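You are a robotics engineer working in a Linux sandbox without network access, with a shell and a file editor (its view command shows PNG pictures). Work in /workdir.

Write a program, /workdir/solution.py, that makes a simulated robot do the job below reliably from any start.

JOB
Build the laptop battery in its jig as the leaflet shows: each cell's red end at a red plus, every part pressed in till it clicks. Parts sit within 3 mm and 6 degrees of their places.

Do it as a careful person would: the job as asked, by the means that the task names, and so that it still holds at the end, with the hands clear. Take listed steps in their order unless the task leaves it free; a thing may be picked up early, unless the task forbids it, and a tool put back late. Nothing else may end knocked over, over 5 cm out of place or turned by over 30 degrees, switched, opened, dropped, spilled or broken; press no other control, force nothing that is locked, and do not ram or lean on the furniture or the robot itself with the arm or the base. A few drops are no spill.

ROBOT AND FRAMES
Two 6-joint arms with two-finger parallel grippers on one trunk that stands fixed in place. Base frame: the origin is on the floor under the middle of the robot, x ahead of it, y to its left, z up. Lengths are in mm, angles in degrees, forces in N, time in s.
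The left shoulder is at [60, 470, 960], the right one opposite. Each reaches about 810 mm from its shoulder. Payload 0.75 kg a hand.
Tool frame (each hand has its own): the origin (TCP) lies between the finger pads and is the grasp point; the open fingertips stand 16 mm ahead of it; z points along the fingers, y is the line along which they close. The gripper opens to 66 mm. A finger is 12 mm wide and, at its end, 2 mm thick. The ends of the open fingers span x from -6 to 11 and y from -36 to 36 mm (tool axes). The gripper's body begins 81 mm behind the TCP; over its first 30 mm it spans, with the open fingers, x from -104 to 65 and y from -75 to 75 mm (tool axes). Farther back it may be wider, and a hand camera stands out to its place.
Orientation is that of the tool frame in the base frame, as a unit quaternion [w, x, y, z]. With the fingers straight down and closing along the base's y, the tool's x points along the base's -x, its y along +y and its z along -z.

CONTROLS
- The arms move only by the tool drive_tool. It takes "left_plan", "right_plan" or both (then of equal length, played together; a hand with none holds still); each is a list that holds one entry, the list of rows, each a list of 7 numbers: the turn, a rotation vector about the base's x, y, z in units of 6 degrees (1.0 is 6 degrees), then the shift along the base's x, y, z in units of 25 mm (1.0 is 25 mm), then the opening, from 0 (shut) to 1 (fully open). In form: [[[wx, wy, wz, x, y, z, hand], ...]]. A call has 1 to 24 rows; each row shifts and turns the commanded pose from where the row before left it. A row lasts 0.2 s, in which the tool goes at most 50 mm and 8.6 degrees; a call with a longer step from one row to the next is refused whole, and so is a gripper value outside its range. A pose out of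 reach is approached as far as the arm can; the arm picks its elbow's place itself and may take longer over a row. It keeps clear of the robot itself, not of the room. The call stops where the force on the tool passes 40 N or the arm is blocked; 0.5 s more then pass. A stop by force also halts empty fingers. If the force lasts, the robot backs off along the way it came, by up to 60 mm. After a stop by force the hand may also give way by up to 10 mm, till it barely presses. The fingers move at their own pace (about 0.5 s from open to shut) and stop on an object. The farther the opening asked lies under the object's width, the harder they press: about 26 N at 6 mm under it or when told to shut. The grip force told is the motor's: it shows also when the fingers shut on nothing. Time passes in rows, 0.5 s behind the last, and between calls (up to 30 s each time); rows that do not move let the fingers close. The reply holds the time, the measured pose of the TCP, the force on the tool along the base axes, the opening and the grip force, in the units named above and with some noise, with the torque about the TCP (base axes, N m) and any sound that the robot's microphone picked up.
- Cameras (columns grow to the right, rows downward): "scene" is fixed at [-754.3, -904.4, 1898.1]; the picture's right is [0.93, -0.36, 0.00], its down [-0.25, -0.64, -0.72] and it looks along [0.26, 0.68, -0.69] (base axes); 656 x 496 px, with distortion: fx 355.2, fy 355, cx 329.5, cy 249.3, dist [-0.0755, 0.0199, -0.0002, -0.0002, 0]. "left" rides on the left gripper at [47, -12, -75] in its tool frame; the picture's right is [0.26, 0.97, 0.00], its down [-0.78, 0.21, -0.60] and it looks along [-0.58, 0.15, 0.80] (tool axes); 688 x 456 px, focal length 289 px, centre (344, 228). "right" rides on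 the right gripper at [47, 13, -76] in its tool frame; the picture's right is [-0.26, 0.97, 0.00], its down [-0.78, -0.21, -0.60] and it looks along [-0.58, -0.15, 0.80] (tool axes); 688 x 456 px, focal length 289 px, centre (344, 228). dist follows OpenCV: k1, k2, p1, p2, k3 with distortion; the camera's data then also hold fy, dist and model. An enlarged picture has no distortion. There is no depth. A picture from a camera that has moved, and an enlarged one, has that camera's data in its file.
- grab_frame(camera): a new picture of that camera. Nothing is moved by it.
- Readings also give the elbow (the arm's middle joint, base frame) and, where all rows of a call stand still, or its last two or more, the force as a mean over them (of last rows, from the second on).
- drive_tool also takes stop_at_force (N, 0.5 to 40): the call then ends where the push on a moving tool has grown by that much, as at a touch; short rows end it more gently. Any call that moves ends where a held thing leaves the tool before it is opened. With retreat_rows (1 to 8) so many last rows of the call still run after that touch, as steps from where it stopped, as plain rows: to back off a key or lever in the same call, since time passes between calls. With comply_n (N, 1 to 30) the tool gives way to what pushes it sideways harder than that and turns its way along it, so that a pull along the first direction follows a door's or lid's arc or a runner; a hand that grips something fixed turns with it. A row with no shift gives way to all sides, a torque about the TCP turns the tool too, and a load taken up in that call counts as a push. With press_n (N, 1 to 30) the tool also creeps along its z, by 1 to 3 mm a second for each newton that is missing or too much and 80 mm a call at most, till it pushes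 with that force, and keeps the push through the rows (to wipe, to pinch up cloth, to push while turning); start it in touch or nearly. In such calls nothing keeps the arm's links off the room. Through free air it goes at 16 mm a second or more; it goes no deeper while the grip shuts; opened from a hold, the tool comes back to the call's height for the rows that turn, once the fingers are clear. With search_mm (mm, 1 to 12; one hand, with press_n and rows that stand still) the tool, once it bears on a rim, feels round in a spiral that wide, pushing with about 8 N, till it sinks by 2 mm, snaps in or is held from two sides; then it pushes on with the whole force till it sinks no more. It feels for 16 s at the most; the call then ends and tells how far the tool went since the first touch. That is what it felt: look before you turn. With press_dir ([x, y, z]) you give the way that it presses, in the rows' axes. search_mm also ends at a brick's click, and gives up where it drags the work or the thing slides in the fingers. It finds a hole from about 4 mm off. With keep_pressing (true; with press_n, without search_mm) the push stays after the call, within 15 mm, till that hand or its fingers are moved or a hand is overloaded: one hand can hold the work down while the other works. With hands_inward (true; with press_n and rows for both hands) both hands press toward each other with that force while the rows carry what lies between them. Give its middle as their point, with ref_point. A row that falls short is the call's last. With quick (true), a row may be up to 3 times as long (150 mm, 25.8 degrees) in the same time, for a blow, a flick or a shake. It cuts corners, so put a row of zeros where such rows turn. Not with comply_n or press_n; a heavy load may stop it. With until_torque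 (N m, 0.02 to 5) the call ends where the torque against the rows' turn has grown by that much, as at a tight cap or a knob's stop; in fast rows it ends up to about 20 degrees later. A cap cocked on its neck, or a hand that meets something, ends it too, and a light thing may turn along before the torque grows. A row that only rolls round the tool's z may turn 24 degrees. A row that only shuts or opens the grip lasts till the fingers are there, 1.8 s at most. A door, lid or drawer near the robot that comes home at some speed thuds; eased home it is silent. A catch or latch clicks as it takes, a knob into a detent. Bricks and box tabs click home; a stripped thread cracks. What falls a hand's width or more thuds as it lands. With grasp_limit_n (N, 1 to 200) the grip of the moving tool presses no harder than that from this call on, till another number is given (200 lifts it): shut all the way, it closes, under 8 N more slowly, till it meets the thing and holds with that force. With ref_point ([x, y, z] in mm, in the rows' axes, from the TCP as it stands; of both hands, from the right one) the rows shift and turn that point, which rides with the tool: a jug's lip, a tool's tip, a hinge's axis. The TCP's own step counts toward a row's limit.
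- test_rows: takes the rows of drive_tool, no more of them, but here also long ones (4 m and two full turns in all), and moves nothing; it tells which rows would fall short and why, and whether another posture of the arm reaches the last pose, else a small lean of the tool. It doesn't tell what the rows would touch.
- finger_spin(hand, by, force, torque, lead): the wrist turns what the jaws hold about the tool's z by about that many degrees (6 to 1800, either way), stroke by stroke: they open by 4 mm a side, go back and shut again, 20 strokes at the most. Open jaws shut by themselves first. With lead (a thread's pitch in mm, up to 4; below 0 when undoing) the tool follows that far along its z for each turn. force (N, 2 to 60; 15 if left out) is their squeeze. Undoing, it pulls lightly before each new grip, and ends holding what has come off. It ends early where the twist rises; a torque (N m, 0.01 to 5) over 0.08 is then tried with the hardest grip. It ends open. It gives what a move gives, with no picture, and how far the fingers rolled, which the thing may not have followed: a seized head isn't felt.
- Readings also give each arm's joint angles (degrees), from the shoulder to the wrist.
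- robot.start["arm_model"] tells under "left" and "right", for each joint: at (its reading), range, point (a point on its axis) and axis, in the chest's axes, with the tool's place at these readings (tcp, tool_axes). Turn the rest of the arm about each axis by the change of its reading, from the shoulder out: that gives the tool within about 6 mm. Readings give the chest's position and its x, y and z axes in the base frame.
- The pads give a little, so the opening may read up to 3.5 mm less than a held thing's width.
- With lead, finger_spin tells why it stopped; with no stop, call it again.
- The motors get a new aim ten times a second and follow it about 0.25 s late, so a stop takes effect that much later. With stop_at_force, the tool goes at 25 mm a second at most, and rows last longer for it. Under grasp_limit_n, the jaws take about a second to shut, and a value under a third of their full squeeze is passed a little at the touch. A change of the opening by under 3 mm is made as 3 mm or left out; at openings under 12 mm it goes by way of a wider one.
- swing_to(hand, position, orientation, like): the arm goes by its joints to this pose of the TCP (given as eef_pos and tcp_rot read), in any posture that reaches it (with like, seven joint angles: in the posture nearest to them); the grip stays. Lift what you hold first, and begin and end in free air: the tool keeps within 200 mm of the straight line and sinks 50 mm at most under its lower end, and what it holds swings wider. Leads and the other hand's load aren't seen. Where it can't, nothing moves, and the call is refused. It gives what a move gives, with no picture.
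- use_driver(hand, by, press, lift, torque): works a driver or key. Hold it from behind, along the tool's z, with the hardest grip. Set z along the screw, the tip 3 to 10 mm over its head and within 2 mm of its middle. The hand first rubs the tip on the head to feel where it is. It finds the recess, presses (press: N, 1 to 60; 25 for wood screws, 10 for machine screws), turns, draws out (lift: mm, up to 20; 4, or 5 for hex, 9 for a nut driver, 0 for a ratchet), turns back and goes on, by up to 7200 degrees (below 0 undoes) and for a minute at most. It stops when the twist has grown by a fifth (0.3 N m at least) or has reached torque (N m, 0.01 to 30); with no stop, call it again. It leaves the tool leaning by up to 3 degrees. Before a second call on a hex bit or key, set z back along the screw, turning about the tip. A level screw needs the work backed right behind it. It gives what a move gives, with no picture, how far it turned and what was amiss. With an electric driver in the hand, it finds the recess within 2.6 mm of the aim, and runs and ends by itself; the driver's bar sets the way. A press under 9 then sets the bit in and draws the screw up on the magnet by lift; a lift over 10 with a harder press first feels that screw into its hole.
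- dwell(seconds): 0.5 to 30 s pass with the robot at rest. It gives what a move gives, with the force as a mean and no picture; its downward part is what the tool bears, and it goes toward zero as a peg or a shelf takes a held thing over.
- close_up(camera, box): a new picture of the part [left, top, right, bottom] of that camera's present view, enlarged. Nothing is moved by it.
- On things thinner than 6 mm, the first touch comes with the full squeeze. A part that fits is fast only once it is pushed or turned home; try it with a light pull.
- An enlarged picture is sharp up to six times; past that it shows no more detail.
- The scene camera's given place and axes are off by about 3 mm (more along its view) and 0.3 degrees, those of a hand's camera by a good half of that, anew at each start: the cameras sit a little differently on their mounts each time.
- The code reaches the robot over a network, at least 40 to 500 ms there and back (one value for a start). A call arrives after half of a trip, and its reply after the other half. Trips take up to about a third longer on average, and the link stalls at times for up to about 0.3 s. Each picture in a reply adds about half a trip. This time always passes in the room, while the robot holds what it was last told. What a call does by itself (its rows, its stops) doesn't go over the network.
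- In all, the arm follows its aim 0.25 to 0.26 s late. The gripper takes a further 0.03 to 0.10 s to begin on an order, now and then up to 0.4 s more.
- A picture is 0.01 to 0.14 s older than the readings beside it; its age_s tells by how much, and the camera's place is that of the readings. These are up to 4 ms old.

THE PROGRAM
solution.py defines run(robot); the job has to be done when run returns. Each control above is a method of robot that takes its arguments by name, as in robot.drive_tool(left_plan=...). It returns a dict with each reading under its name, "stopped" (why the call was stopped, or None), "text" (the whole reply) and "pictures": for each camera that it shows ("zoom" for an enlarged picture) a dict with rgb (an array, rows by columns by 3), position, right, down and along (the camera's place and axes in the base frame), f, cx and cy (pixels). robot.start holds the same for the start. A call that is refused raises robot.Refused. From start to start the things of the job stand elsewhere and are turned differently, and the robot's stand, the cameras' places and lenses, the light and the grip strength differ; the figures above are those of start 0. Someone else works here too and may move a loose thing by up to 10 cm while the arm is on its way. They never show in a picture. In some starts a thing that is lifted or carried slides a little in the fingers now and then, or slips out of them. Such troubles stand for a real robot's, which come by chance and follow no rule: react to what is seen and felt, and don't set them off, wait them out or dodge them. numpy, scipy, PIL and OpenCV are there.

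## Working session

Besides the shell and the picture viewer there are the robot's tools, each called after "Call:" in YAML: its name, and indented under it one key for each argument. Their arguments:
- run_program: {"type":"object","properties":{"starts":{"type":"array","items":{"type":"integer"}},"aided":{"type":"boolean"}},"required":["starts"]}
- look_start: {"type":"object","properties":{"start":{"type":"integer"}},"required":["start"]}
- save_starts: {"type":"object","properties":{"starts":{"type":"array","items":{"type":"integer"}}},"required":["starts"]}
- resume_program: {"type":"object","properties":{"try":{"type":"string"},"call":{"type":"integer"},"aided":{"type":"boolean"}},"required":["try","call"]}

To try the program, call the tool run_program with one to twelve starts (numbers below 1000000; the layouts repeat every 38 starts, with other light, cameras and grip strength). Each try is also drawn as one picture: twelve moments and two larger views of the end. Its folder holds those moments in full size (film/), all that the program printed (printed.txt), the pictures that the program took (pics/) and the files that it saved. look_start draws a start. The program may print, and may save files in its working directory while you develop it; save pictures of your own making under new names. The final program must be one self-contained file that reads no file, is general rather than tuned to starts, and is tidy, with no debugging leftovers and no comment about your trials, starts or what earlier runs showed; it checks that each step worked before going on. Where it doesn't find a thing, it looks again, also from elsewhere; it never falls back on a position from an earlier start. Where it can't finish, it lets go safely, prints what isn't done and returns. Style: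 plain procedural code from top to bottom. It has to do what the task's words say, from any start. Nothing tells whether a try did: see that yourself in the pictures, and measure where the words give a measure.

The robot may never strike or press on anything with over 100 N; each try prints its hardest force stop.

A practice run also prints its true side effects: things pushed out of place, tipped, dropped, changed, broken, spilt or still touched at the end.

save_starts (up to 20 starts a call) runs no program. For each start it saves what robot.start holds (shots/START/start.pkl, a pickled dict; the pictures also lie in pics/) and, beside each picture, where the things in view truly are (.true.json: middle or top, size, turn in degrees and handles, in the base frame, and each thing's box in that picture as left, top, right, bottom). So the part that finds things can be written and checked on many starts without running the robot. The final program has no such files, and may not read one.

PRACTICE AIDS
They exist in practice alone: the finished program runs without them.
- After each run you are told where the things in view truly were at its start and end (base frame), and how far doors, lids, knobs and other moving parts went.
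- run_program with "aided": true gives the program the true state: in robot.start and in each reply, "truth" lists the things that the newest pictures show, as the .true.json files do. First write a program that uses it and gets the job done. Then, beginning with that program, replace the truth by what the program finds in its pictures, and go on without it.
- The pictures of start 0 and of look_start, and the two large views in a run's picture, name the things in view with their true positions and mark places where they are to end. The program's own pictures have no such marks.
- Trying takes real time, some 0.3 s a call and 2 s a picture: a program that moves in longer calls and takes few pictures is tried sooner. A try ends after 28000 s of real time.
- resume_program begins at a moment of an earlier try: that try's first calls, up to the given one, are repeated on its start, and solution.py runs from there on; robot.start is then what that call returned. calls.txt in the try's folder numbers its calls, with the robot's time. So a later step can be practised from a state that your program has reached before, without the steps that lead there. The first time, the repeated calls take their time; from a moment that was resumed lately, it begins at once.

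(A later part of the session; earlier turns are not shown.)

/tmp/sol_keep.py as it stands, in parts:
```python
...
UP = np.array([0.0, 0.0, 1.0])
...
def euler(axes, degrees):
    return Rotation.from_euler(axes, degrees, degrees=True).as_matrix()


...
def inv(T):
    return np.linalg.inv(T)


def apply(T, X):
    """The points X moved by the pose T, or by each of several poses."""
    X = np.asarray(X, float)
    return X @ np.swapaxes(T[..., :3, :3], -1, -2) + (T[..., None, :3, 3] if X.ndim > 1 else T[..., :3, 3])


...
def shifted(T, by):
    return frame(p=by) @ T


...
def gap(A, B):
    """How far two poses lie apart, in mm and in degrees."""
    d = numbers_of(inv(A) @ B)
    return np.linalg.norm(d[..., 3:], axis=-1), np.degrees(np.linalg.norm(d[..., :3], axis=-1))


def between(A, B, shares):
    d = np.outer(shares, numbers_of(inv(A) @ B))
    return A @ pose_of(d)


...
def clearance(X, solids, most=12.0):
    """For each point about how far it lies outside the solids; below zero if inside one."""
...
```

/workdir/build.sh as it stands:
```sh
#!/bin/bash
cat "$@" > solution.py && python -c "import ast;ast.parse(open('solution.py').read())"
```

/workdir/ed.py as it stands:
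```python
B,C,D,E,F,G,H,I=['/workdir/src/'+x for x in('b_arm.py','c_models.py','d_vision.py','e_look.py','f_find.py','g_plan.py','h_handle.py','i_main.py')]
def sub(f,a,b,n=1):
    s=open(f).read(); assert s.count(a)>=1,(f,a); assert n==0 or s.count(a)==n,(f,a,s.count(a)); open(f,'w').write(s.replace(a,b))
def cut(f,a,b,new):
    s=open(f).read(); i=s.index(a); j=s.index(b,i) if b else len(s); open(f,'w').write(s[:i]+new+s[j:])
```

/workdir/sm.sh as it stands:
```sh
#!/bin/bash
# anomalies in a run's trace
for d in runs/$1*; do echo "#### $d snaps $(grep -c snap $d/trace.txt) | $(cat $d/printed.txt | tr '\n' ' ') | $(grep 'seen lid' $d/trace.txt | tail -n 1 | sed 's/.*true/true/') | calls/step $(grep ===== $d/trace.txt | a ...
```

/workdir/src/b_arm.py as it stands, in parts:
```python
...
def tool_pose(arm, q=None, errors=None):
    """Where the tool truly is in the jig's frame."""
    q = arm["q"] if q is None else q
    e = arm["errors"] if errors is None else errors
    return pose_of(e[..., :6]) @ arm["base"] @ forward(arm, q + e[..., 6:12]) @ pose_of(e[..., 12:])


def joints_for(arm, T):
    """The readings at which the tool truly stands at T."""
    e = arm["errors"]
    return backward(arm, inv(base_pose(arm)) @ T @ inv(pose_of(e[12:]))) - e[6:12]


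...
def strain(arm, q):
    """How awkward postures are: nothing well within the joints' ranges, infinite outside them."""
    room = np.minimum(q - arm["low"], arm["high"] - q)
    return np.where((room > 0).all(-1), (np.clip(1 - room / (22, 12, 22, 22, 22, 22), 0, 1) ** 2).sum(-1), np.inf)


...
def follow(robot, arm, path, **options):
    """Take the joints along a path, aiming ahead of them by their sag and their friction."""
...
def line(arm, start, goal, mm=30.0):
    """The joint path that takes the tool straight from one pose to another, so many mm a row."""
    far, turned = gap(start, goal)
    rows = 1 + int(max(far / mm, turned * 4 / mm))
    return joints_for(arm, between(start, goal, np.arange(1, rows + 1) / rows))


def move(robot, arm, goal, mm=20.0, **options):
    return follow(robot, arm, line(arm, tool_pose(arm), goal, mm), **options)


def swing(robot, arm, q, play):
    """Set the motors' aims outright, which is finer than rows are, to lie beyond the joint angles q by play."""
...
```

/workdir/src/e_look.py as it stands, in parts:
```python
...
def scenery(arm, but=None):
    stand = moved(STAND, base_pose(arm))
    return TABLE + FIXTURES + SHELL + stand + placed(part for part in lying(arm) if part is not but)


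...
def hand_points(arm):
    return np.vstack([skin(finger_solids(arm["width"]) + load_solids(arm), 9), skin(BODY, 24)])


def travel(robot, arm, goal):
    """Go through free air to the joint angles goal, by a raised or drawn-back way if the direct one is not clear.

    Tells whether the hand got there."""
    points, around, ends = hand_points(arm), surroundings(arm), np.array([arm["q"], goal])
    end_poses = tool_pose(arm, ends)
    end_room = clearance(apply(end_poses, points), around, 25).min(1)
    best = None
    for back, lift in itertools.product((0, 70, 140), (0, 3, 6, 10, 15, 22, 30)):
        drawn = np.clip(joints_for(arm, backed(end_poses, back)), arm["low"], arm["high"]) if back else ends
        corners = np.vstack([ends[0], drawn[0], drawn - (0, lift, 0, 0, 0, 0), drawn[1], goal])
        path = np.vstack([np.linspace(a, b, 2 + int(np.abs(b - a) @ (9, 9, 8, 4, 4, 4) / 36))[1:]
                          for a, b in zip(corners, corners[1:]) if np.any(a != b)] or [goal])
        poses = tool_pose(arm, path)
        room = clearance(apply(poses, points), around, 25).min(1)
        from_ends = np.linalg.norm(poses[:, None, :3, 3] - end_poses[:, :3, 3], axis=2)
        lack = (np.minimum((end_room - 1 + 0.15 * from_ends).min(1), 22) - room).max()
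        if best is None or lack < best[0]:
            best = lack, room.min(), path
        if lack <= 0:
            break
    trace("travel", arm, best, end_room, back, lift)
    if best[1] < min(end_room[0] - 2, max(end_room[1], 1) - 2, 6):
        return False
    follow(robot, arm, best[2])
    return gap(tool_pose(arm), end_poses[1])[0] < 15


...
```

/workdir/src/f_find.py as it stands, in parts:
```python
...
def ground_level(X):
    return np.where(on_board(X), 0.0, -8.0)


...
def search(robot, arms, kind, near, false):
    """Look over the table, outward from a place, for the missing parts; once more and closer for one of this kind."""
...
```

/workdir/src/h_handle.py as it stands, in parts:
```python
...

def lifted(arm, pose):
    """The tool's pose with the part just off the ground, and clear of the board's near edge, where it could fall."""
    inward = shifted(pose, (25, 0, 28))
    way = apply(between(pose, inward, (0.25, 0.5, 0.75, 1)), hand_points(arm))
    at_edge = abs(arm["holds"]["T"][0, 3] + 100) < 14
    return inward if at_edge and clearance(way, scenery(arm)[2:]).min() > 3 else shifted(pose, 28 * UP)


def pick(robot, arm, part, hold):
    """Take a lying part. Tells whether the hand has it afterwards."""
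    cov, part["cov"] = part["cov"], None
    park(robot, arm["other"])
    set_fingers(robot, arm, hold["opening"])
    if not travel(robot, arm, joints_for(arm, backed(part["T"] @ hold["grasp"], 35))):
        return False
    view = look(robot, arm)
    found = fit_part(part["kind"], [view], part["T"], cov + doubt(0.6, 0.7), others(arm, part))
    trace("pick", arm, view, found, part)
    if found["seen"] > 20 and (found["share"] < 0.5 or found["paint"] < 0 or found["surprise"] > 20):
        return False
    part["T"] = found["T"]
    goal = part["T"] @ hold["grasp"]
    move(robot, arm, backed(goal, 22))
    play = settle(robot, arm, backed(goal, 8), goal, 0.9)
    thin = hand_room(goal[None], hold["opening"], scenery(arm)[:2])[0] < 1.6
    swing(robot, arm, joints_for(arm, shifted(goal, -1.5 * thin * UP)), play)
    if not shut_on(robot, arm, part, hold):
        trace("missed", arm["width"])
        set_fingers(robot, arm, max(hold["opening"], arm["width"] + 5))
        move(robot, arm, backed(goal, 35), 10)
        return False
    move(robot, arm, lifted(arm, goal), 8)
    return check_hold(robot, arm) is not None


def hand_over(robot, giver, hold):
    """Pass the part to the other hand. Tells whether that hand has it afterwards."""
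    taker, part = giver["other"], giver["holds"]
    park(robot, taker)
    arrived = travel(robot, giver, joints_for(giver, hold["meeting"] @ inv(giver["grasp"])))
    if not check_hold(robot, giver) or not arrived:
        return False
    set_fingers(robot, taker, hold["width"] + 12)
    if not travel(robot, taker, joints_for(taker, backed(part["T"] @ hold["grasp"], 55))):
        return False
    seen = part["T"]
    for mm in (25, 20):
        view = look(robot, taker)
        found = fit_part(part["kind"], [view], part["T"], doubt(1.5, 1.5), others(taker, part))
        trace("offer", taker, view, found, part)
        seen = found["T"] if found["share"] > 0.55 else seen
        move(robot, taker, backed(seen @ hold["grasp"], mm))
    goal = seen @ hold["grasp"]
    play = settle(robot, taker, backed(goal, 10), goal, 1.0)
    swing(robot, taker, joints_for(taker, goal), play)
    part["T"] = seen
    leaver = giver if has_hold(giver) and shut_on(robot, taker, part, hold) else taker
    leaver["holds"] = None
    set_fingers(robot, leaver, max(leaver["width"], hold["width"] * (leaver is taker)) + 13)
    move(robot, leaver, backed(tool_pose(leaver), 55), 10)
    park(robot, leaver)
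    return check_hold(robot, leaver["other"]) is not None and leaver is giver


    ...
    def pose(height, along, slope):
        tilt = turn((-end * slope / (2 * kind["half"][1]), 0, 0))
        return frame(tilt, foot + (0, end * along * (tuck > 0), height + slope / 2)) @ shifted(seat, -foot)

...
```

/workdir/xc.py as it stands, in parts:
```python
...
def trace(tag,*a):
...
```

```bash
cd /workdir && python - <<'EOF'
import re
L=[l.split() for l in open('runs/041_start21/calls.txt')]
s=''; t0=0
for n,t,_,k,*r in L:
    t=float(t); d=t-t0; t0=t
    c={'drive_tool':'D','grab_frame':'g','swing_to':'s','dwell':'w'}[k]
    if c=='g': s+=' g%s'%n if int(n)%3==0 else ' g'
    elif c=='s': s+=' s' if d<1.45 else ' s%.1f'%d
    elif c=='w': s+='w'
    else: s+=' D'
print(s)
EOF
grep -E "push|=====|!!" runs/042_start21/trace.txt | awk '/=====/{print $1,$3} /push/{printf "%s:%s(%s) ",$1,$3,$NF} /snap/{printf "SNAP "}'
```

```text
 D D D g g D g D g9 D g D g D D D D g18 g D g21 D g D D g D g D D D D D g D D D D g39 D D g42 D g D D D D g D g51 D g D D D g57 D s sw s sw s D D g D D D g72 D D D D D g78 D g D s sw s sw s sw s D D D D D D g D D D g102 D s sw s sw s sw s sw s sw g D D D D D D D D D g129 D g D D g s sw s sw s sw s s s s s D D D g D D D D D D D g D D g D D D g D s sw s D D g D D g D D D D g183 D g D s Dw s Dw s Dw D D D D D D g D D g D D D D s sw s sw s sw g219 s s D D D D g D g228 D g D D g D s sw s D D g D g243 D s sw s sw s sw s sw s sw g D D D D g D g267 D D g270 s sw s sw s s s s s D D D g285 D g D g D D g D s sw s sw s D D g303 D D D g D s sw s sw s sw s sw s sw g324 s s s D D D D D D D D D g D g339 D g D D D g345 D D sw D Dw D Dw D Dw D D D g D D D g366 D s sw s sw s sw s sw g D D D D D D D D g D D g s sw s s s s s D D D g D D D D D g D g D D D D g417 D s sw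 s sw s sw s sw s D D g D D g D s sw s sw s sw g D D D D D D D g456 D D g459 s sw s sw s s s s D D D g D D D D D D g480 D g D D D g486 D s sw s sw s D D g D D g D s sw s sw s sw g D D D D g516 D D g519 s sw s s s s s s D D D g D g534 D g D D g D s sw s D D g D D D g D s sw s sw s sw s sw s sw g D D D D D D D g576 D D g579 s sw s sw s sw s s s D D D g D D D D D g D g603 D D g606 D s sw s D D g D D g D s sw s sw g D D D D D D D g633 D D g636 s sw s s s D D D g D D D D D g D g654 D D g657 D s sw s sw s D D g D D g D s sw s sw s sw s sw s sw g D D D D g693 D D g696 s sw s s s s D D D g D D D D g D g714 D D g717 D s sw s sw s sw s sw s D D g D g D s sw s sw s sw s sw g750 s s s s s D D D D g D D D
112:5.0(4.7]) 113:9.5(8.2]) 114:14.0(11.2]) SNAP 115:18.5(13.5]) 126 controller
SNAP 209:5.0(6.3]) 215 connector
251:5.0(10.6]) SNAP 252:9.5(12.4]) 258 plate
SNAP 297:5.0(10.7]) 307 plate
370:5.0(]) SNAP 371:9.5(10.2]) 376 cell
426:5.0(7.3]) SNAP 427:9.5(10.4]) 432 cell
492:5.0(7.1]) 493:9.5(9.5]) SNAP 494:14.0(13.5]) 499 cell
589:5.0(7.1]) SNAP 590:9.5(12.1]) 595 cell
629:5.0(4.8]) 630:9.5(7.6]) SNAP 631:14.0(10.6]) 640 cell
700:5.0(7.3]) SNAP 701:9.5(10.9]) 706 cell
745:5.0(8.5]) 746:9.5(11.5]) 747:14.0(13.8]) SNAP 748:18.5(16.8]) 754 lid
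```

```bash
cd /workdir && printf 'def run(robot):\n    print(robot.start["text"][:700])\n' > solution.py; awk '$1>=184 && $1<=204 || $1>=345 && $1<=362' runs/041_start21/calls.txt | tr '\n' ';'; ls runs/041_start21/pics | grep png | awk -F_ '($1>=180 && $1<=225) || ($1>=340 && $1<=375)' | tr '\n' ' '; grep -c refused runs/04[02]*/trace.txt
```

```text
184 425.3 s drive_tool;185 425.3 s grab_frame;186 427.0 s drive_tool;187 427.8 s swing_to;188 429.3 s drive_tool;189 430.3 s dwell;190 431.2 s swing_to;191 432.6 s drive_tool;192 433.7 s dwell;193 434.5 s swing_to;194 436.0 s drive_tool;195 437.0 s dwell;196 438.5 s drive_tool;197 440.1 s drive_tool;198 441.6 s drive_tool;199 444.0 s drive_tool;200 449.4 s drive_tool;201 453.2 s drive_tool;202 453.2 s grab_frame;203 460.0 s drive_tool;204 464.3 s drive_tool;345 696.1 s grab_frame;346 697.1 s drive_tool;347 698.0 s drive_tool;348 699.0 s swing_to;349 700.1 s dwell;350 701.0 s drive_tool;351 702.4 s drive_tool;352 703.5 s dwell;353 704.4 s drive_tool;354 705.8 s drive_tool;355 706.9 s dwell;356 708.3 s drive_tool;357 709.8 s drive_tool;358 710.8 s dwell;359 711.9 s drive_tool;360 713.5 s drive_tool;361 715.5 s drive_tool;362 715.5 s grab_frame;185_right.png 194_left.png 197_left.png 202_left.png 210_left.png 214_left.png 219_right.png 221_right.png 350_right.png 354_right.png 372_right.png runs/040_start114/trace.txt:0
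runs/040_start121/trace.txt:1
runs/040_start122/trace.txt:1
runs/040_start125/trace.txt:7
runs/040_start126/trace.txt:3
runs/040_start127/trace.txt:0
runs/040_start128/trace.txt:4
runs/040_start129/trace.txt:0
runs/040_start130/trace.txt:1
runs/040_start131/trace.txt:0
runs/040_start132/trace.txt:6
runs/040_start133/trace.txt:0
runs/042_start21/trace.txt:8
runs/042_start24/trace.txt:2
```

Call:
resume_program:
  try: "041_start21"
  call: 202

```text
start 21: the program ran to its end; ended at 451 s after 0 calls; force stops 0; side effects: none; picture: runs/043_start21/film.png
truly, at the start (base frame, mm): controller board middle [290.0, -384.0, 746.0], turned 53.0 degrees; battery connector middle [284.0, 15.0, 753.0], turned -91.0 degrees; contact plate middle [328.0, -203.0, 757.0], turned -90.0 degrees; contact plate middle [328.0, -253.0, 757.0], turned -90.0 degrees; battery cell middle [282.0, 330.0, 749.0], turned 23.0 degrees; battery cell middle [368.0, 242.0, 757.0], turned 90.0 degrees; battery cell middle [431.0, 252.0, 757.0], turned -135.0 degrees; battery cell middle [276.0, 209.0, 757.0], turned -105.0 degrees; battery cell middle [350.0, 160.0, 757.0], turned -8.0 degrees; battery cell middle [473.0, 147.0, 757.0], turned 166.0 degrees; battery lid middle [506.0, -149.0, 755.0], turned -91.0 degrees; battery shell middle [377.0, -28.0, 758.0], turned -90.0 degrees; battery parts board middle [413.0, -28.0, 748.0], turned -90.0 degrees; battery leaflet middle [709.0, -31.0, 873.0], turned -83.0 degrees
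truly, at the end (base frame, mm): battery connector middle [461.0, 57.0, 753.0], turned -87.0 degrees; contact plate middle [328.0, -203.0, 757.0], turned -90.0 degrees; contact plate middle [328.0, -253.0, 757.0], turned -90.0 degrees; battery cell middle [282.0, 330.0, 749.0], turned 23.0 degrees; battery cell middle [368.0, 242.0, 757.0], turned 90.0 degrees; battery cell middle [431.0, 252.0, 757.0], turned -135.0 degrees; battery cell middle [276.0, 209.0, 757.0], turned -105.0 degrees; battery cell middle [350.0, 160.0, 757.0], turned -8.0 degrees; battery cell middle [473.0, 147.0, 757.0], turned 166.0 degrees; battery lid middle [506.0, -149.0, 755.0], turned -91.0 degrees; battery parts board middle [413.0, -28.0, 748.0], turned -90.0 degrees; battery shell middle [377.0, -28.0, 758.0], turned -90.0 degrees; battery leaflet middle [709.0, -31.0, 873.0], turned -83.0 degrees
taken
```

```bash
cd /workdir && python - <<'EOF'
import cv2,numpy as np,glob
d='runs/041_start21/pics/'
n=['185_right','194_left','197_left','202_left','210_left','214_left']
al=sorted(glob.glob(d+'*.png')); print([a.split('/')[-1] for a in al if 160<int(a.split('/')[-1].split('_')[0])<260])
ims=[]
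for k in n:
    im=cv2.resize(cv2.imread(d+k+'.png'),(516,342)); cv2.putText(im,k,(5,20),0,0.7,(0,255,255),2); ims.append(im)
cv2.imwrite('/tmp/m.png',np.vstack([np.hstack(ims[i:i+3]) for i in range(0,6,3)]))
EOF
awk '$1>=126 && $1<=200' runs/042_start21/trace.txt | grep -vE " look |evidence" | cut -c1-200; grep -h -B2 refused runs/040_start12[58]/trace.txt runs/040_start132/trace.txt | grep -E "refused" | head -20
```

```text
['162_right.png', '166_right.png', '185_right.png', '194_left.png', '197_left.png', '202_left.png', '210_left.png', '214_left.png', '219_right.png', '221_right.png', '244_right.png', '247_right.png']
126    seen controller share 0.70 seen 148 sur 2.6 paint 0.65/0.44 [   1.23   -0.   -179.63   22.44    0.21   12.04] true [22, 0, 12] -90.0/0
126 off 0.015526148254372187 True True 0
126 ========= controller [21.4  0.  12. ] cpu 28 t 298.0
133    seen connector share 0.98 seen 57 sur 1.1 paint 0.88/1.00 [-126.37   -1.28  127.02  -84.41   42.6     5.81] true [-84, 43, 5] -91.0/90
136    seen connector share 0.95 seen 108 sur 0.3 paint 0.88/1.00 [-126.36    0.4   127.46  -84.07   42.56    5.24] true [-84, 43, 5] -91.0/90
136 off 136.9148898354082 False False 0
136 PLAN connector [-84.07  42.56   5.24] 3.7 l w17 tip[2, 0, 0] a[1.0, -0.0, 0.0] | r w31 tip[0, 0, 1] a[-0.3, 0.0, -1.0] @[104, 25, 65]
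140    pick share 1.00 seen 53 sur 0.1 paint 0.86/0.96 [-84.06  42.56   5.39] true [-84, 43, 5] -91.0/90
144        settle [ 0.25  0.16  0.03 -0.86  0.62 -1.23]
147        settle [-0.2  -0.06 -0.28  0.62 -0.41  1.24]
151    held first_grasp share 0.96 seen 68 sur 0.2 paint 0.35/0.82 w 15.9 d [-0.63  0.06 -0.31] [-0.27  0.03  0.06] at [-83.71  42.3   33.83] true [-84, 43, 34] -90.0/90
151 PLAN connector [-83.71  42.3   33.83] 3.7 l w17 tip[0, 0, 0] a[1.0, 0.0, 0.0] | r w31 tip[0, 0, 1] a[-0.0, 0.0, -1.0] @[103, 25, 65]
154    held first_grasp share 0.85 seen 68 sur 0.6 paint 0.11/0.82 w 15.9 d [ 0.92 -0.14  0.46] [-0.28  0.09  0.23] at [103.75  24.74  63.77] true [103, 25, 64] -22.0/59
160    offer share 1.00 seen 44 sur 0.1 paint 0.64/0.77 [-0.19 -0.01  0.12 -0.24 -0.03 -0.09] [103.8   25.09  63.69] true [103, 25, 64] -22.0/59
162    offer share 1.00 seen 55 sur 0.1 paint 0.62/0.77 [-0.15  0.08  0.17 -0.29  0.   -0.06] [103.79  25.12  63.74] true [103, 25, 64] -22.0/59
164        refused [  62.25   40.61   90.85  -94.94   39.37 -122.83]
166        refused [  60.97   43.57   88.25  -94.08   38.7  -124.23]
168        settle [ 0.01  0.11  0.17 -0.25  2.09 -1.77]
169        refused [  62.18   40.3    91.23  -95.07   39.48 -122.68]
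171        refused [  60.9    43.25   88.63  -94.21   38.8  -124.08]
173        settle [ 0.22  0.11 -0.03  2.4   0.61  0.55]
175        refused [  61.03   43.19   88.85  -94.31   38.96 -123.95]
177        settle [-0.08 -0.14 -0.44  0.58 -4.65  0.83]
178        refused [  62.38   40.42   91.12  -95.     39.51 -122.79]
180        refused [  61.1    43.38   88.53  -94.14   38.84 -124.19]
182        settle [ 0.09 -0.32 -0.05 -1.34 -0.18  0.24]
183        refused [  60.37   44.89   86.57  -94.13   38.27 -124.83]
191    held first_grasp share 0.94 seen 69 sur 0.2 paint 0.60/0.68 w 29.9 d [ 0.09 -0.53 -0.19] [0.29 0.06 0.1 ] at [104.14  25.24  63.14] true [104, 25, 64] -22.0/59
191 PLAN connector [104.14  25.24  63.14] 0.0 r w31 tip[0, 0, 4] a[-0.0, 0.0, -1.0]
194    held first_grasp share 0.83 seen 69 sur 0.6 paint 0.63/0.32 w 29.9 d [0.41 2.13 0.  ] [ 0.17 -0.03 -0.14] at [38.46 -0.13 43.66] true [39, 0, 44] -90.0/2
194        shell share 0.80 seen 852 sur 0.1 [-0.    0.    0.03 -0.05  0.11 -0.  ]
173        refused [-53.43  43.46  84.27 -75.06  38.42 -84.43]
176        refused [-52.06  40.57  86.58 -74.09  39.05 -83.05]
178        refused [-53.33  43.54  84.19 -74.95  38.39 -84.45]
182        refused [-53.33  43.5   84.29 -74.99  38.42 -84.27]
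185        refused [-52.02  40.55  86.62 -74.05  39.11 -82.99]
187        refused [-53.29  43.52  84.24 -74.91  38.45 -84.39]
190        refused [-54.03  45.    82.59 -74.99  37.92 -84.79]
82        refused [-50.55  53.14  52.91  -5.52  40.49 -73.7 ]
142        refused [ -58.81   41.41   75.04  -28.83   41.31 -141.87]
146        refused [ -58.79   41.5    74.98  -28.64   41.41 -141.92]
149        refused [ -59.16   43.07   73.77  -28.71   40.92 -142.06]
166        refused [ -53.33   40.66   98.55 -112.43   41.68  130.37]
168        refused [ -54.6    43.54   95.74 -113.29   40.85  128.97]
171        refused [ -53.35   40.71   98.37 -112.62   41.41  130.43]
173        refused [ -54.62   43.6    95.56 -113.48   40.57  129.03]
176        refused [ -55.34   45.03   93.37 -113.52   39.82  128.37]
304        refused [-41.86  42.3   92.21 -67.84  59.07 -81.09]
```

View /tmp/m.png

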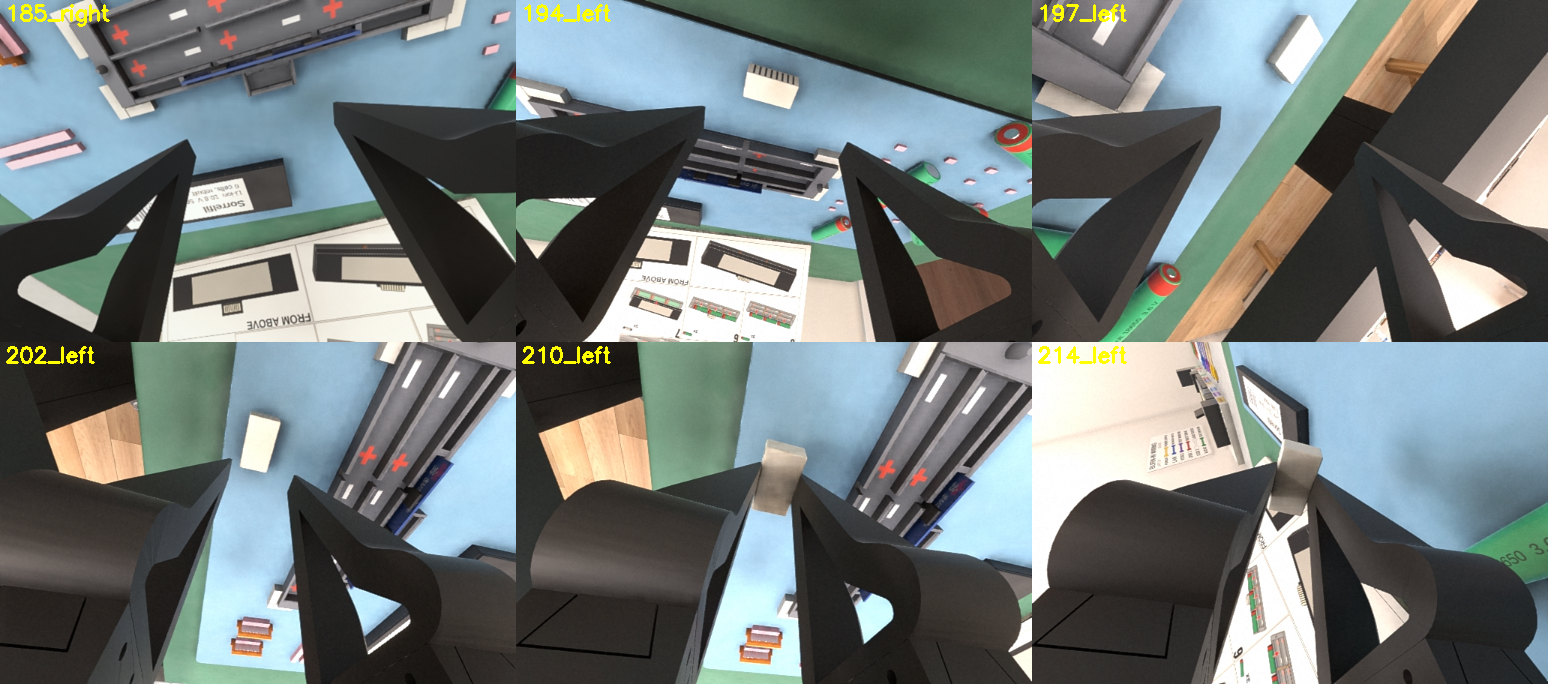

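```bash
cd /workdir && cat > /tmp/e1.py <<'EOF'
from ed import *
cut(H,'def lifted(','def pick(','''def lift(robot, arm, pose):
    """Lift the held part from this pose. Near an edge, over which it could fall, it is carried inward as it rises."""
    part, points, around = arm["holds"], hand_points(arm), scenery(arm)[1:]
    here, margin = part["T"][:3, 3], 50 if part["kind"] == "cell" else 10
    inward = np.clip(here, (margin - 105, margin - 330, -np.inf), (np.inf, 330 - margin, np.inf)) - here
    top = (28 - ground_level(here)) * UP
    ways = [(np.hypot(*inward[:2]) * (1 - share) / 4 + abs(veer) / 10 + rise, euler("Z", veer) @ inward * share, rise)
            for share in (1, 0.6) for veer in (0, 30, -30) for rise in (7, 14, 22, 30)]
    for _, shift, rise in sorted(ways, key=lambda way: way[0]) if np.linalg.norm(inward) > 8 else ():
        low, end = shifted(pose, rise * UP), shifted(pose, shift + top)
        way = between(low, end, np.linspace(0, 1, 16))
        if clearance(apply(way, points), around).min() > 4 and np.isfinite(strain(arm, joints_for(arm, way))).all():
            trace("inward", here, shift, rise)
            follow(robot, arm, np.vstack([line(arm, tool_pose(arm), low, 8), line(arm, low, end, 12)]))
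            return
    move(robot, arm, shifted(pose, 28 * UP), 8)


''')
sub(H,'    move(robot, arm, lifted(arm, goal), 8)\n','    lift(robot, arm, goal)\n')
sub(H,'''    swing(robot, taker, joints_for(taker, goal), play)
    part["T"] = seen
''','''    swing(robot, taker, joints_for(taker, goal), play)
    for _ in range(3):
        trace("taker off", (inv(goal) @ tool_pose(taker))[:3, 3])
        if gap(tool_pose(taker), goal)[0] > 2:
            move(robot, taker, goal)
    part["T"] = seen
''')
sub(E,'''    for back, lift in itertools.product((0, 70, 140), (0, 3, 6, 10, 15, 22, 30)):''','''    for back, rise in itertools.product((0, 70, 140), (0, 3, 6, 10, 15, 22, 30)):''')
sub(E,'drawn - (0, lift, 0, 0, 0, 0)','drawn - (0, rise, 0, 0, 0, 0)')
sub(E,'trace("travel", arm, best, end_room, back, lift)','trace("travel", arm, best, end_room, back, rise)')
EOF
PYTHONPATH=/workdir python /tmp/e1.py && ./build.sh src/*.py xc.py && sed -i 's/turned round|/turned round|inward|taker off|/; s/|BADLOOK|/|/' sm.sh && grep -n "lift" src/*.py
```

```text
src/h_handle.py:100:def lift(robot, arm, pose):
src/h_handle.py:141:    lift(robot, arm, goal)
```

Call:
run_program:
  starts: [24,76,58,59,60,61,62,63,65,67]
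  aided: true

```text
start 24: the program ran to its end; ended at 1538 s after 833 calls; force stops 0; side effects: none; picture: runs/044_start24/film.png
truly, at the start (base frame, mm): controller board middle [322.0, -137.0, 750.0], turned -140.0 degrees; contact plate middle [378.0, -303.0, 757.0], turned -90.0 degrees; contact plate middle [378.0, -353.0, 757.0], turned -90.0 degrees; battery cell middle [368.0, 142.0, 757.0], turned -90.0 degrees; battery cell middle [418.0, 142.0, 757.0], turned 90.0 degrees; battery cell middle [466.0, 235.0, 749.0], turned 32.0 degrees; battery cell middle [261.0, 3.0, 749.0], turned -29.0 degrees; battery cell middle [418.0, 52.0, 757.0], turned -90.0 degrees; battery cell middle [468.0, 52.0, 757.0], turned -90.0 degrees; battery lid middle [598.0, -51.0, 755.0], turned -106.0 degrees; battery shell middle [427.0, -128.0, 758.0], turned -90.0 degrees; battery parts board middle [463.0, -128.0, 748.0], turned -90.0 degrees
truly, at the end (base frame, mm): controller board middle [441.0, -127.0, 760.0], turned 91.0 degrees; contact plate middle [414.0, -92.0, 760.0], turned -91.0 degrees; battery cell middle [403.0, -127.0, 760.0], turned -90.0 degrees; battery cell middle [403.0, -56.0, 760.0], turned -90.0 degrees; battery cell middle [425.0, -56.0, 760.0], turned -90.0 degrees; battery lid middle [419.0, -127.0, 767.0], turned -90.0 degrees; battery shell middle [428.0, -127.0, 758.0], turned -90.0 degrees
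The battery is built.

start 76: the program ran to its end; ended at 1783 s after 836 calls; force stops 0; side effects: none; picture: runs/044_start76/film.png
truly, at the start (base frame, mm): controller board middle [382.0, -237.0, 750.0], turned -52.0 degrees; battery connector middle [366.0, -97.0, 753.0], turned 149.0 degrees; contact plate middle [428.0, -103.0, 757.0], turned -90.0 degrees; contact plate middle [428.0, -153.0, 757.0], turned -90.0 degrees; battery cell middle [470.0, 493.0, 749.0], turned 149.0 degrees; battery cell middle [468.0, 342.0, 757.0], turned 90.0 degrees; battery cell middle [521.0, 438.0, 749.0], turned 3.0 degrees; battery cell middle [366.0, 264.0, 757.0], turned 84.0 degrees; battery cell middle [468.0, 252.0, 757.0], turned -90.0 degrees; battery cell middle [573.0, 235.0, 757.0], turned 22.0 degrees; battery lid middle [596.0, -113.0, 755.0], turned -95.0 degrees; battery shell middle [477.0, 72.0, 758.0], turned -90.0 degrees; battery parts board middle [513.0, 72.0, 748.0], turned -90.0 degrees
truly, at the end (base frame, mm): battery connector middle [506.0, 72.0, 760.0], turned -90.0 degrees; battery lid middle [469.0, 72.0, 767.0], turned -90.0 degrees; yellow plug middle [662.0, -627.0, 745.0], turned -90.0 degrees
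The battery is built.

start 58: the program ran to its end; ended at 1470 s after 712 calls; force stops 0; side effects: none; picture: runs/044_start58/film.png
truly, at the start (base frame, mm): controller board middle [328.0, -277.0, 750.0], turned -1.0 degrees; contact plate middle [328.0, -253.0, 757.0], turned -90.0 degrees; contact plate middle [328.0, -303.0, 757.0], turned -90.0 degrees; battery cell middle [302.0, 204.0, 757.0], turned 2.0 degrees; battery cell middle [368.0, 192.0, 757.0], turned 90.0 degrees; battery cell middle [439.0, 190.0, 757.0], turned 0.0 degrees; battery cell middle [294.0, 43.0, 757.0], turned -69.0 degrees; battery cell middle [382.0, 107.0, 757.0], turned 56.0 degrees; battery cell middle [447.0, 43.0, 757.0], turned 90.0 degrees; battery lid middle [540.0, -163.0, 755.0], turned 134.0 degrees; battery shell middle [377.0, -78.0, 758.0], turned -90.0 degrees; battery parts board middle [413.0, -78.0, 748.0], turned -90.0 degrees; battery leaflet middle [756.0, -67.0, 873.0], turned -89.0 degrees
truly, at the end (base frame, mm): controller board middle [391.0, -78.0, 760.0], turned -90.0 degrees; contact plate middle [364.0, -43.0, 760.0], turned 90.0 degrees; battery cell middle [353.0, -7.0, 760.0], turned -90.0 degrees; battery cell middle [353.0, -78.0, 760.0], turned -90.0 degrees; battery cell middle [375.0, -78.0, 760.0], turned -90.0 degrees; battery cell middle [375.0, -7.0, 760.0], turned -90.0 degrees; battery lid middle [369.0, -78.0, 767.0], turned -90.0 degrees; yellow plug middle [562.0, -777.0, 745.0], turned -90.0 degrees
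The battery is built.

start 59: the program ran to its end; ended at 1602 s after 776 calls; force stops 0; side effects: none; picture: runs/044_start59/film.png
truly, at the start (base frame, mm): controller board middle [290.0, -384.0, 746.0], turned 53.0 degrees; battery connector middle [284.0, 15.0, 753.0], turned -91.0 degrees; contact plate middle [328.0, -203.0, 757.0], turned -90.0 degrees; contact plate middle [328.0, -253.0, 757.0], turned -90.0 degrees; battery cell middle [282.0, 330.0, 749.0], turned 23.0 degrees; battery cell middle [368.0, 242.0, 757.0], turned 90.0 degrees; battery cell middle [431.0, 252.0, 757.0], turned -135.0 degrees; battery cell middle [276.0, 209.0, 757.0], turned -105.0 degrees; battery cell middle [350.0, 160.0, 757.0], turned -8.0 degrees; battery cell middle [473.0, 147.0, 757.0], turned 166.0 degrees; battery lid middle [506.0, -149.0, 755.0], turned -91.0 degrees; battery shell middle [377.0, -28.0, 758.0], turned -90.0 degrees; battery parts board middle [413.0, -28.0, 748.0], turned -90.0 degrees; battery leaflet middle [709.0, -31.0, 873.0], turned -83.0 degrees
truly, at the end (base frame, mm): controller board middle [390.0, -28.0, 760.0], turned -90.0 degrees; battery connector middle [405.0, -28.0, 760.0], turned -90.0 degrees; contact plate middle [364.0, -63.0, 760.0], turned 90.0 degrees; contact plate middle [364.0, 8.0, 760.0], turned 90.0 degrees; battery cell middle [353.0, 43.0, 760.0], turned -90.0 degrees; battery cell middle [353.0, -99.0, 760.0], turned -90.0 degrees; battery cell middle [353.0, -28.0, 760.0], turned -90.0 degrees; battery cell middle [375.0, 43.0, 760.0], turned -90.0 degrees; battery cell middle [375.0, -99.0, 760.0], turned -90.0 degrees; battery cell middle [375.0, -28.0, 760.0],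 turned -90.0 degrees; battery lid middle [368.0, -28.0, 767.0], turned -90.0 degrees; yellow plug middle [562.0, -727.0, 745.0], turned -90.0 degrees
The battery is built.

start 60: the program ran to its end; ended at 1691 s after 732 calls; force stops 0; side effects: none; picture: runs/044_start60/film.png
truly, at the start (base frame, mm): controller board middle [540.0, -311.0, 750.0], turned -82.0 degrees; battery connector middle [365.0, -164.0, 753.0], turned 60.0 degrees; contact plate middle [378.0, -203.0, 757.0], turned -90.0 degrees; contact plate middle [378.0, -253.0, 757.0], turned -90.0 degrees; battery cell middle [378.0, 340.0, 749.0], turned -2.0 degrees; battery cell middle [418.0, 242.0, 757.0], turned 90.0 degrees; battery cell middle [487.0, 243.0, 757.0], turned -179.0 degrees; battery cell middle [328.0, 173.0, 757.0], turned 154.0 degrees; battery cell middle [418.0, 152.0, 757.0], turned -90.0 degrees; battery cell middle [514.0, 139.0, 757.0], turned -138.0 degrees; battery lid middle [580.0, -97.0, 755.0], turned -49.0 degrees; battery shell middle [427.0, -28.0, 758.0], turned -90.0 degrees; battery parts board middle [463.0, -28.0, 748.0], turned -90.0 degrees
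truly, at the end (base frame, mm): battery connector middle [456.0, -28.0, 760.0], turned -90.0 degrees; battery lid middle [419.0, -28.0, 767.0], turned -90.0 degrees; yellow plug middle [613.0, -727.0, 745.0], turned -90.0 degrees
The battery is built.

start 61: the program ran to its end; ended at 1725 s after 731 calls; force stops 0; side effects: none; picture: runs/044_start61/film.png
truly, at the start (base frame, mm): controller board middle [367.0, -277.0, 750.0], turned -92.0 degrees; battery connector middle [449.0, -258.0, 753.0], turned 52.0 degrees; contact plate middle [328.0, -203.0, 757.0], turned -90.0 degrees; contact plate middle [328.0, -253.0, 757.0], turned -90.0 degrees; battery cell middle [269.0, 185.0, 757.0], turned -86.0 degrees; battery cell middle [368.0, 242.0, 757.0], turned 90.0 degrees; battery cell middle [440.0, 233.0, 757.0], turned -93.0 degrees; battery cell middle [276.0, 90.0, 757.0], turned -124.0 degrees; battery cell middle [368.0, 152.0, 757.0], turned -90.0 degrees; battery cell middle [489.0, 130.0, 757.0], turned -18.0 degrees; battery lid middle [541.0, -38.0, 755.0], turned -149.0 degrees; battery shell middle [377.0, -28.0, 758.0], turned -90.0 degrees; battery parts board middle [413.0, -28.0, 748.0], turned -90.0 degrees
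truly, at the end (base frame, mm): controller board middle [391.0, -28.0, 760.0], turned -90.0 degrees; battery connector middle [406.0, -28.0, 760.0], turned -90.0 degrees; contact plate middle [364.0, -64.0, 760.0], turned 90.0 degrees; contact plate middle [364.0, 7.0, 760.0], turned -90.0 degrees; battery cell middle [353.0, -99.0, 760.0], turned -90.0 degrees; battery cell middle [353.0, -28.0, 760.0], turned -90.0 degrees; battery cell middle [353.0, 43.0, 760.0], turned -90.0 degrees; battery cell middle [375.0, -99.0, 760.0], turned -90.0 degrees; battery cell middle [375.0, -28.0, 760.0], turned -90.0 degrees; battery cell middle [375.0, 43.0, 760.0], turned -90.0 degrees; battery lid middle [369.0, -28.0, 767.0], turned -90.0 degrees; yellow plug middle [563.0, -727.0, 745.0], turned -90.0 degrees
The battery is built.

start 62: the program ran to its end; ended at 1630 s after 816 calls; force stops 0; side effects: none; picture: runs/044_start62/film.png
truly, at the start (base frame, mm): controller board middle [322.0, -137.0, 750.0], turned -140.0 degrees; battery connector middle [527.0, -425.0, 753.0], turned -115.0 degrees; contact plate middle [378.0, -303.0, 757.0], turned -90.0 degrees; contact plate middle [378.0, -353.0, 757.0], turned -90.0 degrees; battery cell middle [368.0, 142.0, 757.0], turned -90.0 degrees; battery cell middle [418.0, 142.0, 757.0], turned 90.0 degrees; battery cell middle [466.0, 235.0, 749.0], turned 32.0 degrees; battery cell middle [261.0, 3.0, 749.0], turned -29.0 degrees; battery cell middle [418.0, 52.0, 757.0], turned -90.0 degrees; battery cell middle [468.0, 52.0, 757.0], turned -90.0 degrees; battery lid middle [598.0, -51.0, 755.0], turned -106.0 degrees; battery shell middle [427.0, -128.0, 758.0], turned -90.0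 degrees; battery parts board middle [463.0, -128.0, 748.0], turned -90.0 degrees
truly, at the end (base frame, mm): controller board middle [441.0, -128.0, 760.0], turned 90.0 degrees; battery connector middle [456.0, -128.0, 760.0], turned -89.0 degrees; contact plate middle [414.0, -93.0, 760.0], turned 90.0 degrees; battery cell middle [403.0, -128.0, 760.0], turned -90.0 degrees; battery cell middle [403.0, -57.0, 760.0], turned -90.0 degrees; battery cell middle [425.0, -57.0, 760.0], turned -90.0 degrees; battery lid middle [419.0, -128.0, 767.0], turned -90.0 degrees; battery shell middle [428.0, -128.0, 758.0], turned -90.0 degrees
The battery is built.

start 63: the program ran to its end; ended at 1480 s after 777 calls; force stops 0; side effects: none; picture: runs/044_start63/film.png
truly, at the start (base frame, mm): controller board middle [340.0, -358.0, 748.0], turned -95.0 degrees; battery connector middle [396.0, -298.0, 753.0], turned 57.0 degrees; contact plate middle [378.0, -203.0, 757.0], turned -90.0 degrees; contact plate middle [378.0, -253.0, 757.0], turned -90.0 degrees; battery cell middle [361.0, 319.0, 753.0], turned 100.0 degrees; battery cell middle [418.0, 242.0, 757.0], turned 90.0 degrees; battery cell middle [505.0, 381.0, 749.0], turned -2.0 degrees; battery cell middle [317.0, 164.0, 757.0], turned -79.0 degrees; battery cell middle [418.0, 152.0, 757.0], turned -90.0 degrees; battery cell middle [468.0, 152.0, 757.0], turned -90.0 degrees; battery lid middle [545.0, -127.0, 755.0], turned -74.0 degrees; battery shell middle [427.0, -28.0, 758.0], turned -90.0 degrees; battery parts board middle [463.0, -28.0, 748.0], turned -90.0 degrees
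truly, at the end (base frame, mm): controller board middle [440.0, -28.0, 760.0], turned 90.0 degrees; contact plate middle [414.0, -63.0, 760.0], turned -90.0 degrees; contact plate middle [414.0, 8.0, 760.0], turned 90.0 degrees; battery cell middle [403.0, -28.0, 760.0], turned -90.0 degrees; battery cell middle [403.0, -99.0, 760.0], turned -90.0 degrees; battery cell middle [403.0, 43.0, 760.0], turned -90.0 degrees; battery cell middle [425.0, 43.0, 760.0], turned -90.0 degrees; battery cell middle [425.0, -99.0, 760.0], turned -90.0 degrees; battery cell middle [425.0, -28.0, 760.0], turned -90.0 degrees; battery lid middle [418.0, -28.0, 767.0], turned -90.0 degrees; yellow plug middle [613.0, -727.0, 745.0], turned -90.0 degrees
The battery is built.

start 65: the program ran to its end; ended at 1450 s after 707 calls; force stops 0; side effects: none; picture: runs/044_start65/film.png
truly, at the start (base frame, mm): controller board middle [522.0, -201.0, 750.0], turned -81.0 degrees; battery connector middle [339.0, -59.0, 753.0], turned 115.0 degrees; contact plate middle [378.0, -103.0, 757.0], turned -90.0 degrees; contact plate middle [378.0, -153.0, 757.0], turned -90.0 degrees; battery cell middle [345.0, 295.0, 757.0], turned -154.0 degrees; battery cell middle [418.0, 342.0, 757.0], turned 90.0 degrees; battery cell middle [468.0, 342.0, 757.0], turned -90.0 degrees; battery cell middle [264.0, 223.0, 749.0], turned 33.0 degrees; battery cell middle [418.0, 252.0, 757.0], turned -90.0 degrees; battery cell middle [513.0, 228.0, 757.0], turned -159.0 degrees; battery lid middle [548.0, 72.0, 755.0], turned -90.0 degrees; battery shell middle [427.0, 72.0, 758.0], turned -90.0 degrees; battery parts board middle [463.0, 72.0, 748.0], turned -90.0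 degrees
truly, at the end (base frame, mm): battery connector middle [455.0, 72.0, 760.0], turned 90.0 degrees; battery lid middle [418.0, 72.0, 767.0], turned -90.0 degrees; yellow plug middle [612.0, -627.0, 745.0], turned -90.0 degrees
The battery is built.

start 67: the program ran to its end; ended at 1580 s after 793 calls; force stops 0; side effects: none; picture: runs/044_start67/film.png
truly, at the start (base frame, mm): controller board middle [531.0, -329.0, 750.0], turned 96.0 degrees; contact plate middle [378.0, -303.0, 757.0], turned -90.0 degrees; contact plate middle [378.0, -353.0, 757.0], turned -90.0 degrees; battery cell middle [370.0, 201.0, 755.0], turned -95.0 degrees; battery cell middle [431.0, 235.0, 749.0], turned 53.0 degrees; battery cell middle [468.0, 142.0, 757.0], turned -90.0 degrees; battery cell middle [368.0, 52.0, 757.0], turned 90.0 degrees; battery cell middle [418.0, 52.0, 757.0], turned -90.0 degrees; battery cell middle [528.0, 35.0, 757.0], turned -163.0 degrees; battery lid middle [625.0, -169.0, 753.0], turned 85.0 degrees; battery shell middle [427.0, -128.0, 758.0], turned -90.0 degrees; battery parts board middle [463.0, -128.0, 748.0], turned -90.0 degrees
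truly, at the end (base frame, mm): controller board middle [441.0, -128.0, 760.0], turned 90.0 degrees; contact plate middle [414.0, -93.0, 760.0], turned -90.0 degrees; battery cell middle [403.0, -128.0, 760.0], turned -90.0 degrees; battery cell middle [403.0, -57.0, 760.0], turned -90.0 degrees; battery cell middle [425.0, -128.0, 760.0], turned -90.0 degrees; battery cell middle [425.0, -57.0, 760.0], turned -90.0 degrees; battery lid middle [419.0, -128.0, 767.0], turned -90.0 degrees; battery shell middle [428.0, -128.0, 758.0], turned -90.0 degrees
The battery is built.
```

```bash
cd /workdir && python - <<'EOF'
import glob,re
for f in sorted(glob.glob('runs/044*/trace.txt')):
    L=open(f).read().split('\n'); out=[]; last=None
    for l in L:
        if 'taker off' in l:
            v=re.search(r'\[(.*)\]',l).group(1); 
            if v!=last: out.append(l.split()[0]+' off['+' '.join('%.1f'%float(x) for x in v.split())+']')
            last=v
        elif ' inward ' in l:
            a,b=re.findall(r'\[(.*?)\]',l); out.append(l.split()[0]+' in(%s)+(%s)^%s'%(' '.join('%.0f'%float(x) for x in a.split()[:2]),' '.join('%.0f'%float(x) for x in b.split()[:2]),l.split()[-1]))
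        elif 'left the tool' in l: out.append(l.split()[0]+' SLIP '+re.search(r'row \d+',l).group(0)+(' THUD' if 'thud' in l else ''))
        elif re.search(r'GONE|missed|put down|draw |turned round',l) or '!!' in l and "snap'] None" not in l: out.append(re.sub(r'\s+',' ',l)[:70])
        elif re.match(r'\d+ in ([4-9]|\d\d|3\.[5-9])',l): out.append(l[:10].replace(' in ',' notin '))
    print(f.split('/')[1],sum('snap' in l for l in L),'; '.join(out))
EOF
```

```text
044_start24 11 114 off[-0.5 0.6 -0.2]; 135 off[0.5 -0.9 -0.1]; 226 off[-0.3 -0.5 0.1]; 261 off[0.4 0.6 -0.7]; 282 notin 4.7; 560 in(-157 131)+(102 0)^7; 737 in(48 362)+(0 -82)^7
044_start58 11 80 off[0.0 -0.1 -0.2]; 167 off[-0.9 -0.3 -0.4]; 194 notin 6.3; 384 in(-74 122)+(19 0)^7; 620 in(-67 282)+(12 -2)^7
044_start59 11 63 in(-78 -356)+(0 36)^7; 85 off[0.2 0.3 -0.3]; 167 off[0.8 0.5 0.6]; 197 notin 5.9; 217 notin 5.3; 234 notin 5.7; 287 notin 3.9; 493 in(-92 237)+(37 0)^7; 679 in(-87 358)+(32 -78)^7
044_start60 11 55 GONE plate [-156.9 71.93 3.4 ] -0.2325581395348837; 111 off[-0.6 0.9 -0.3]; 183 off[-0.2 0.1 -0.1]; 289 notin 4.4; 430 in(-89 201)+(34 0)^7; 601 in(-40 367)+(0 -87)^7; 602 SLIP row 7; 624 in(-36 347)+(0 -67)^7
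044_start61 11 90 off[0.2 0.8 -0.5]; 161 off[-0.4 0.1 -0.2]; 317 in(-92 118)+(37 0)^7; 486 in(-99 213)+(44 0)^7
044_start62 11 89 off[-0.4 0.8 -0.3]; 113 off[-0.6 0.2 -0.7]; 186 off[0.1 -0.4 -0.3]; 212 off[-0.4 0.1 -0.4]; 232 notin 8.0; 531 in(-157 131)+(102 0)^7; 713 in(48 362)+(0 -82)^7
044_start63 11 66 in(-78 -329)+(0 6)^7; 94 off[1.1 0.7 -0.3]; 170 off[-0.0 0.8 -0.4]; 279 notin 3.5; 448 in(-101 192)+(46 0)^7; 570 in(-57 347)+(2 -67)^7; 641 in(87 408)+(0 -128)^7
044_start65 11 73 off[0.4 0.1 -1.3]; 150 off[0.4 -0.5 -1.2]; 274 off[-0.3 1.0 -0.7]; 456 in(-73 223)+(18 0)^7; 503 in(-154 151)+(99 0)^7
044_start67 11 79 off[-1.6 -0.1 0.7]; 153 in(-113 -181)+(18 0)^7; 173 off[0.0 0.7 -0.2]; 198 off[0.4 -0.7 0.7]; 549 off[1.5 -0.3 0.6]; 618 in(-48 329)+(0 -49)^7; 676 in(13 362)+(0 -82)^7; 736 draw [234.47 -43.83 3.9 ] [-74.67 6.98 -0. ] True
044_start76 11 120 off[0.5 -1.6 0.9]; 227 off[-0.2 0.4 -0.0]; 358 off[-0.4 0.2 -0.9]; 564 in(-102 192)+(47 0)^7; 687 in(53 366)+(0 -86)^7; 731 in(2 420)+(0 -140)^7
```

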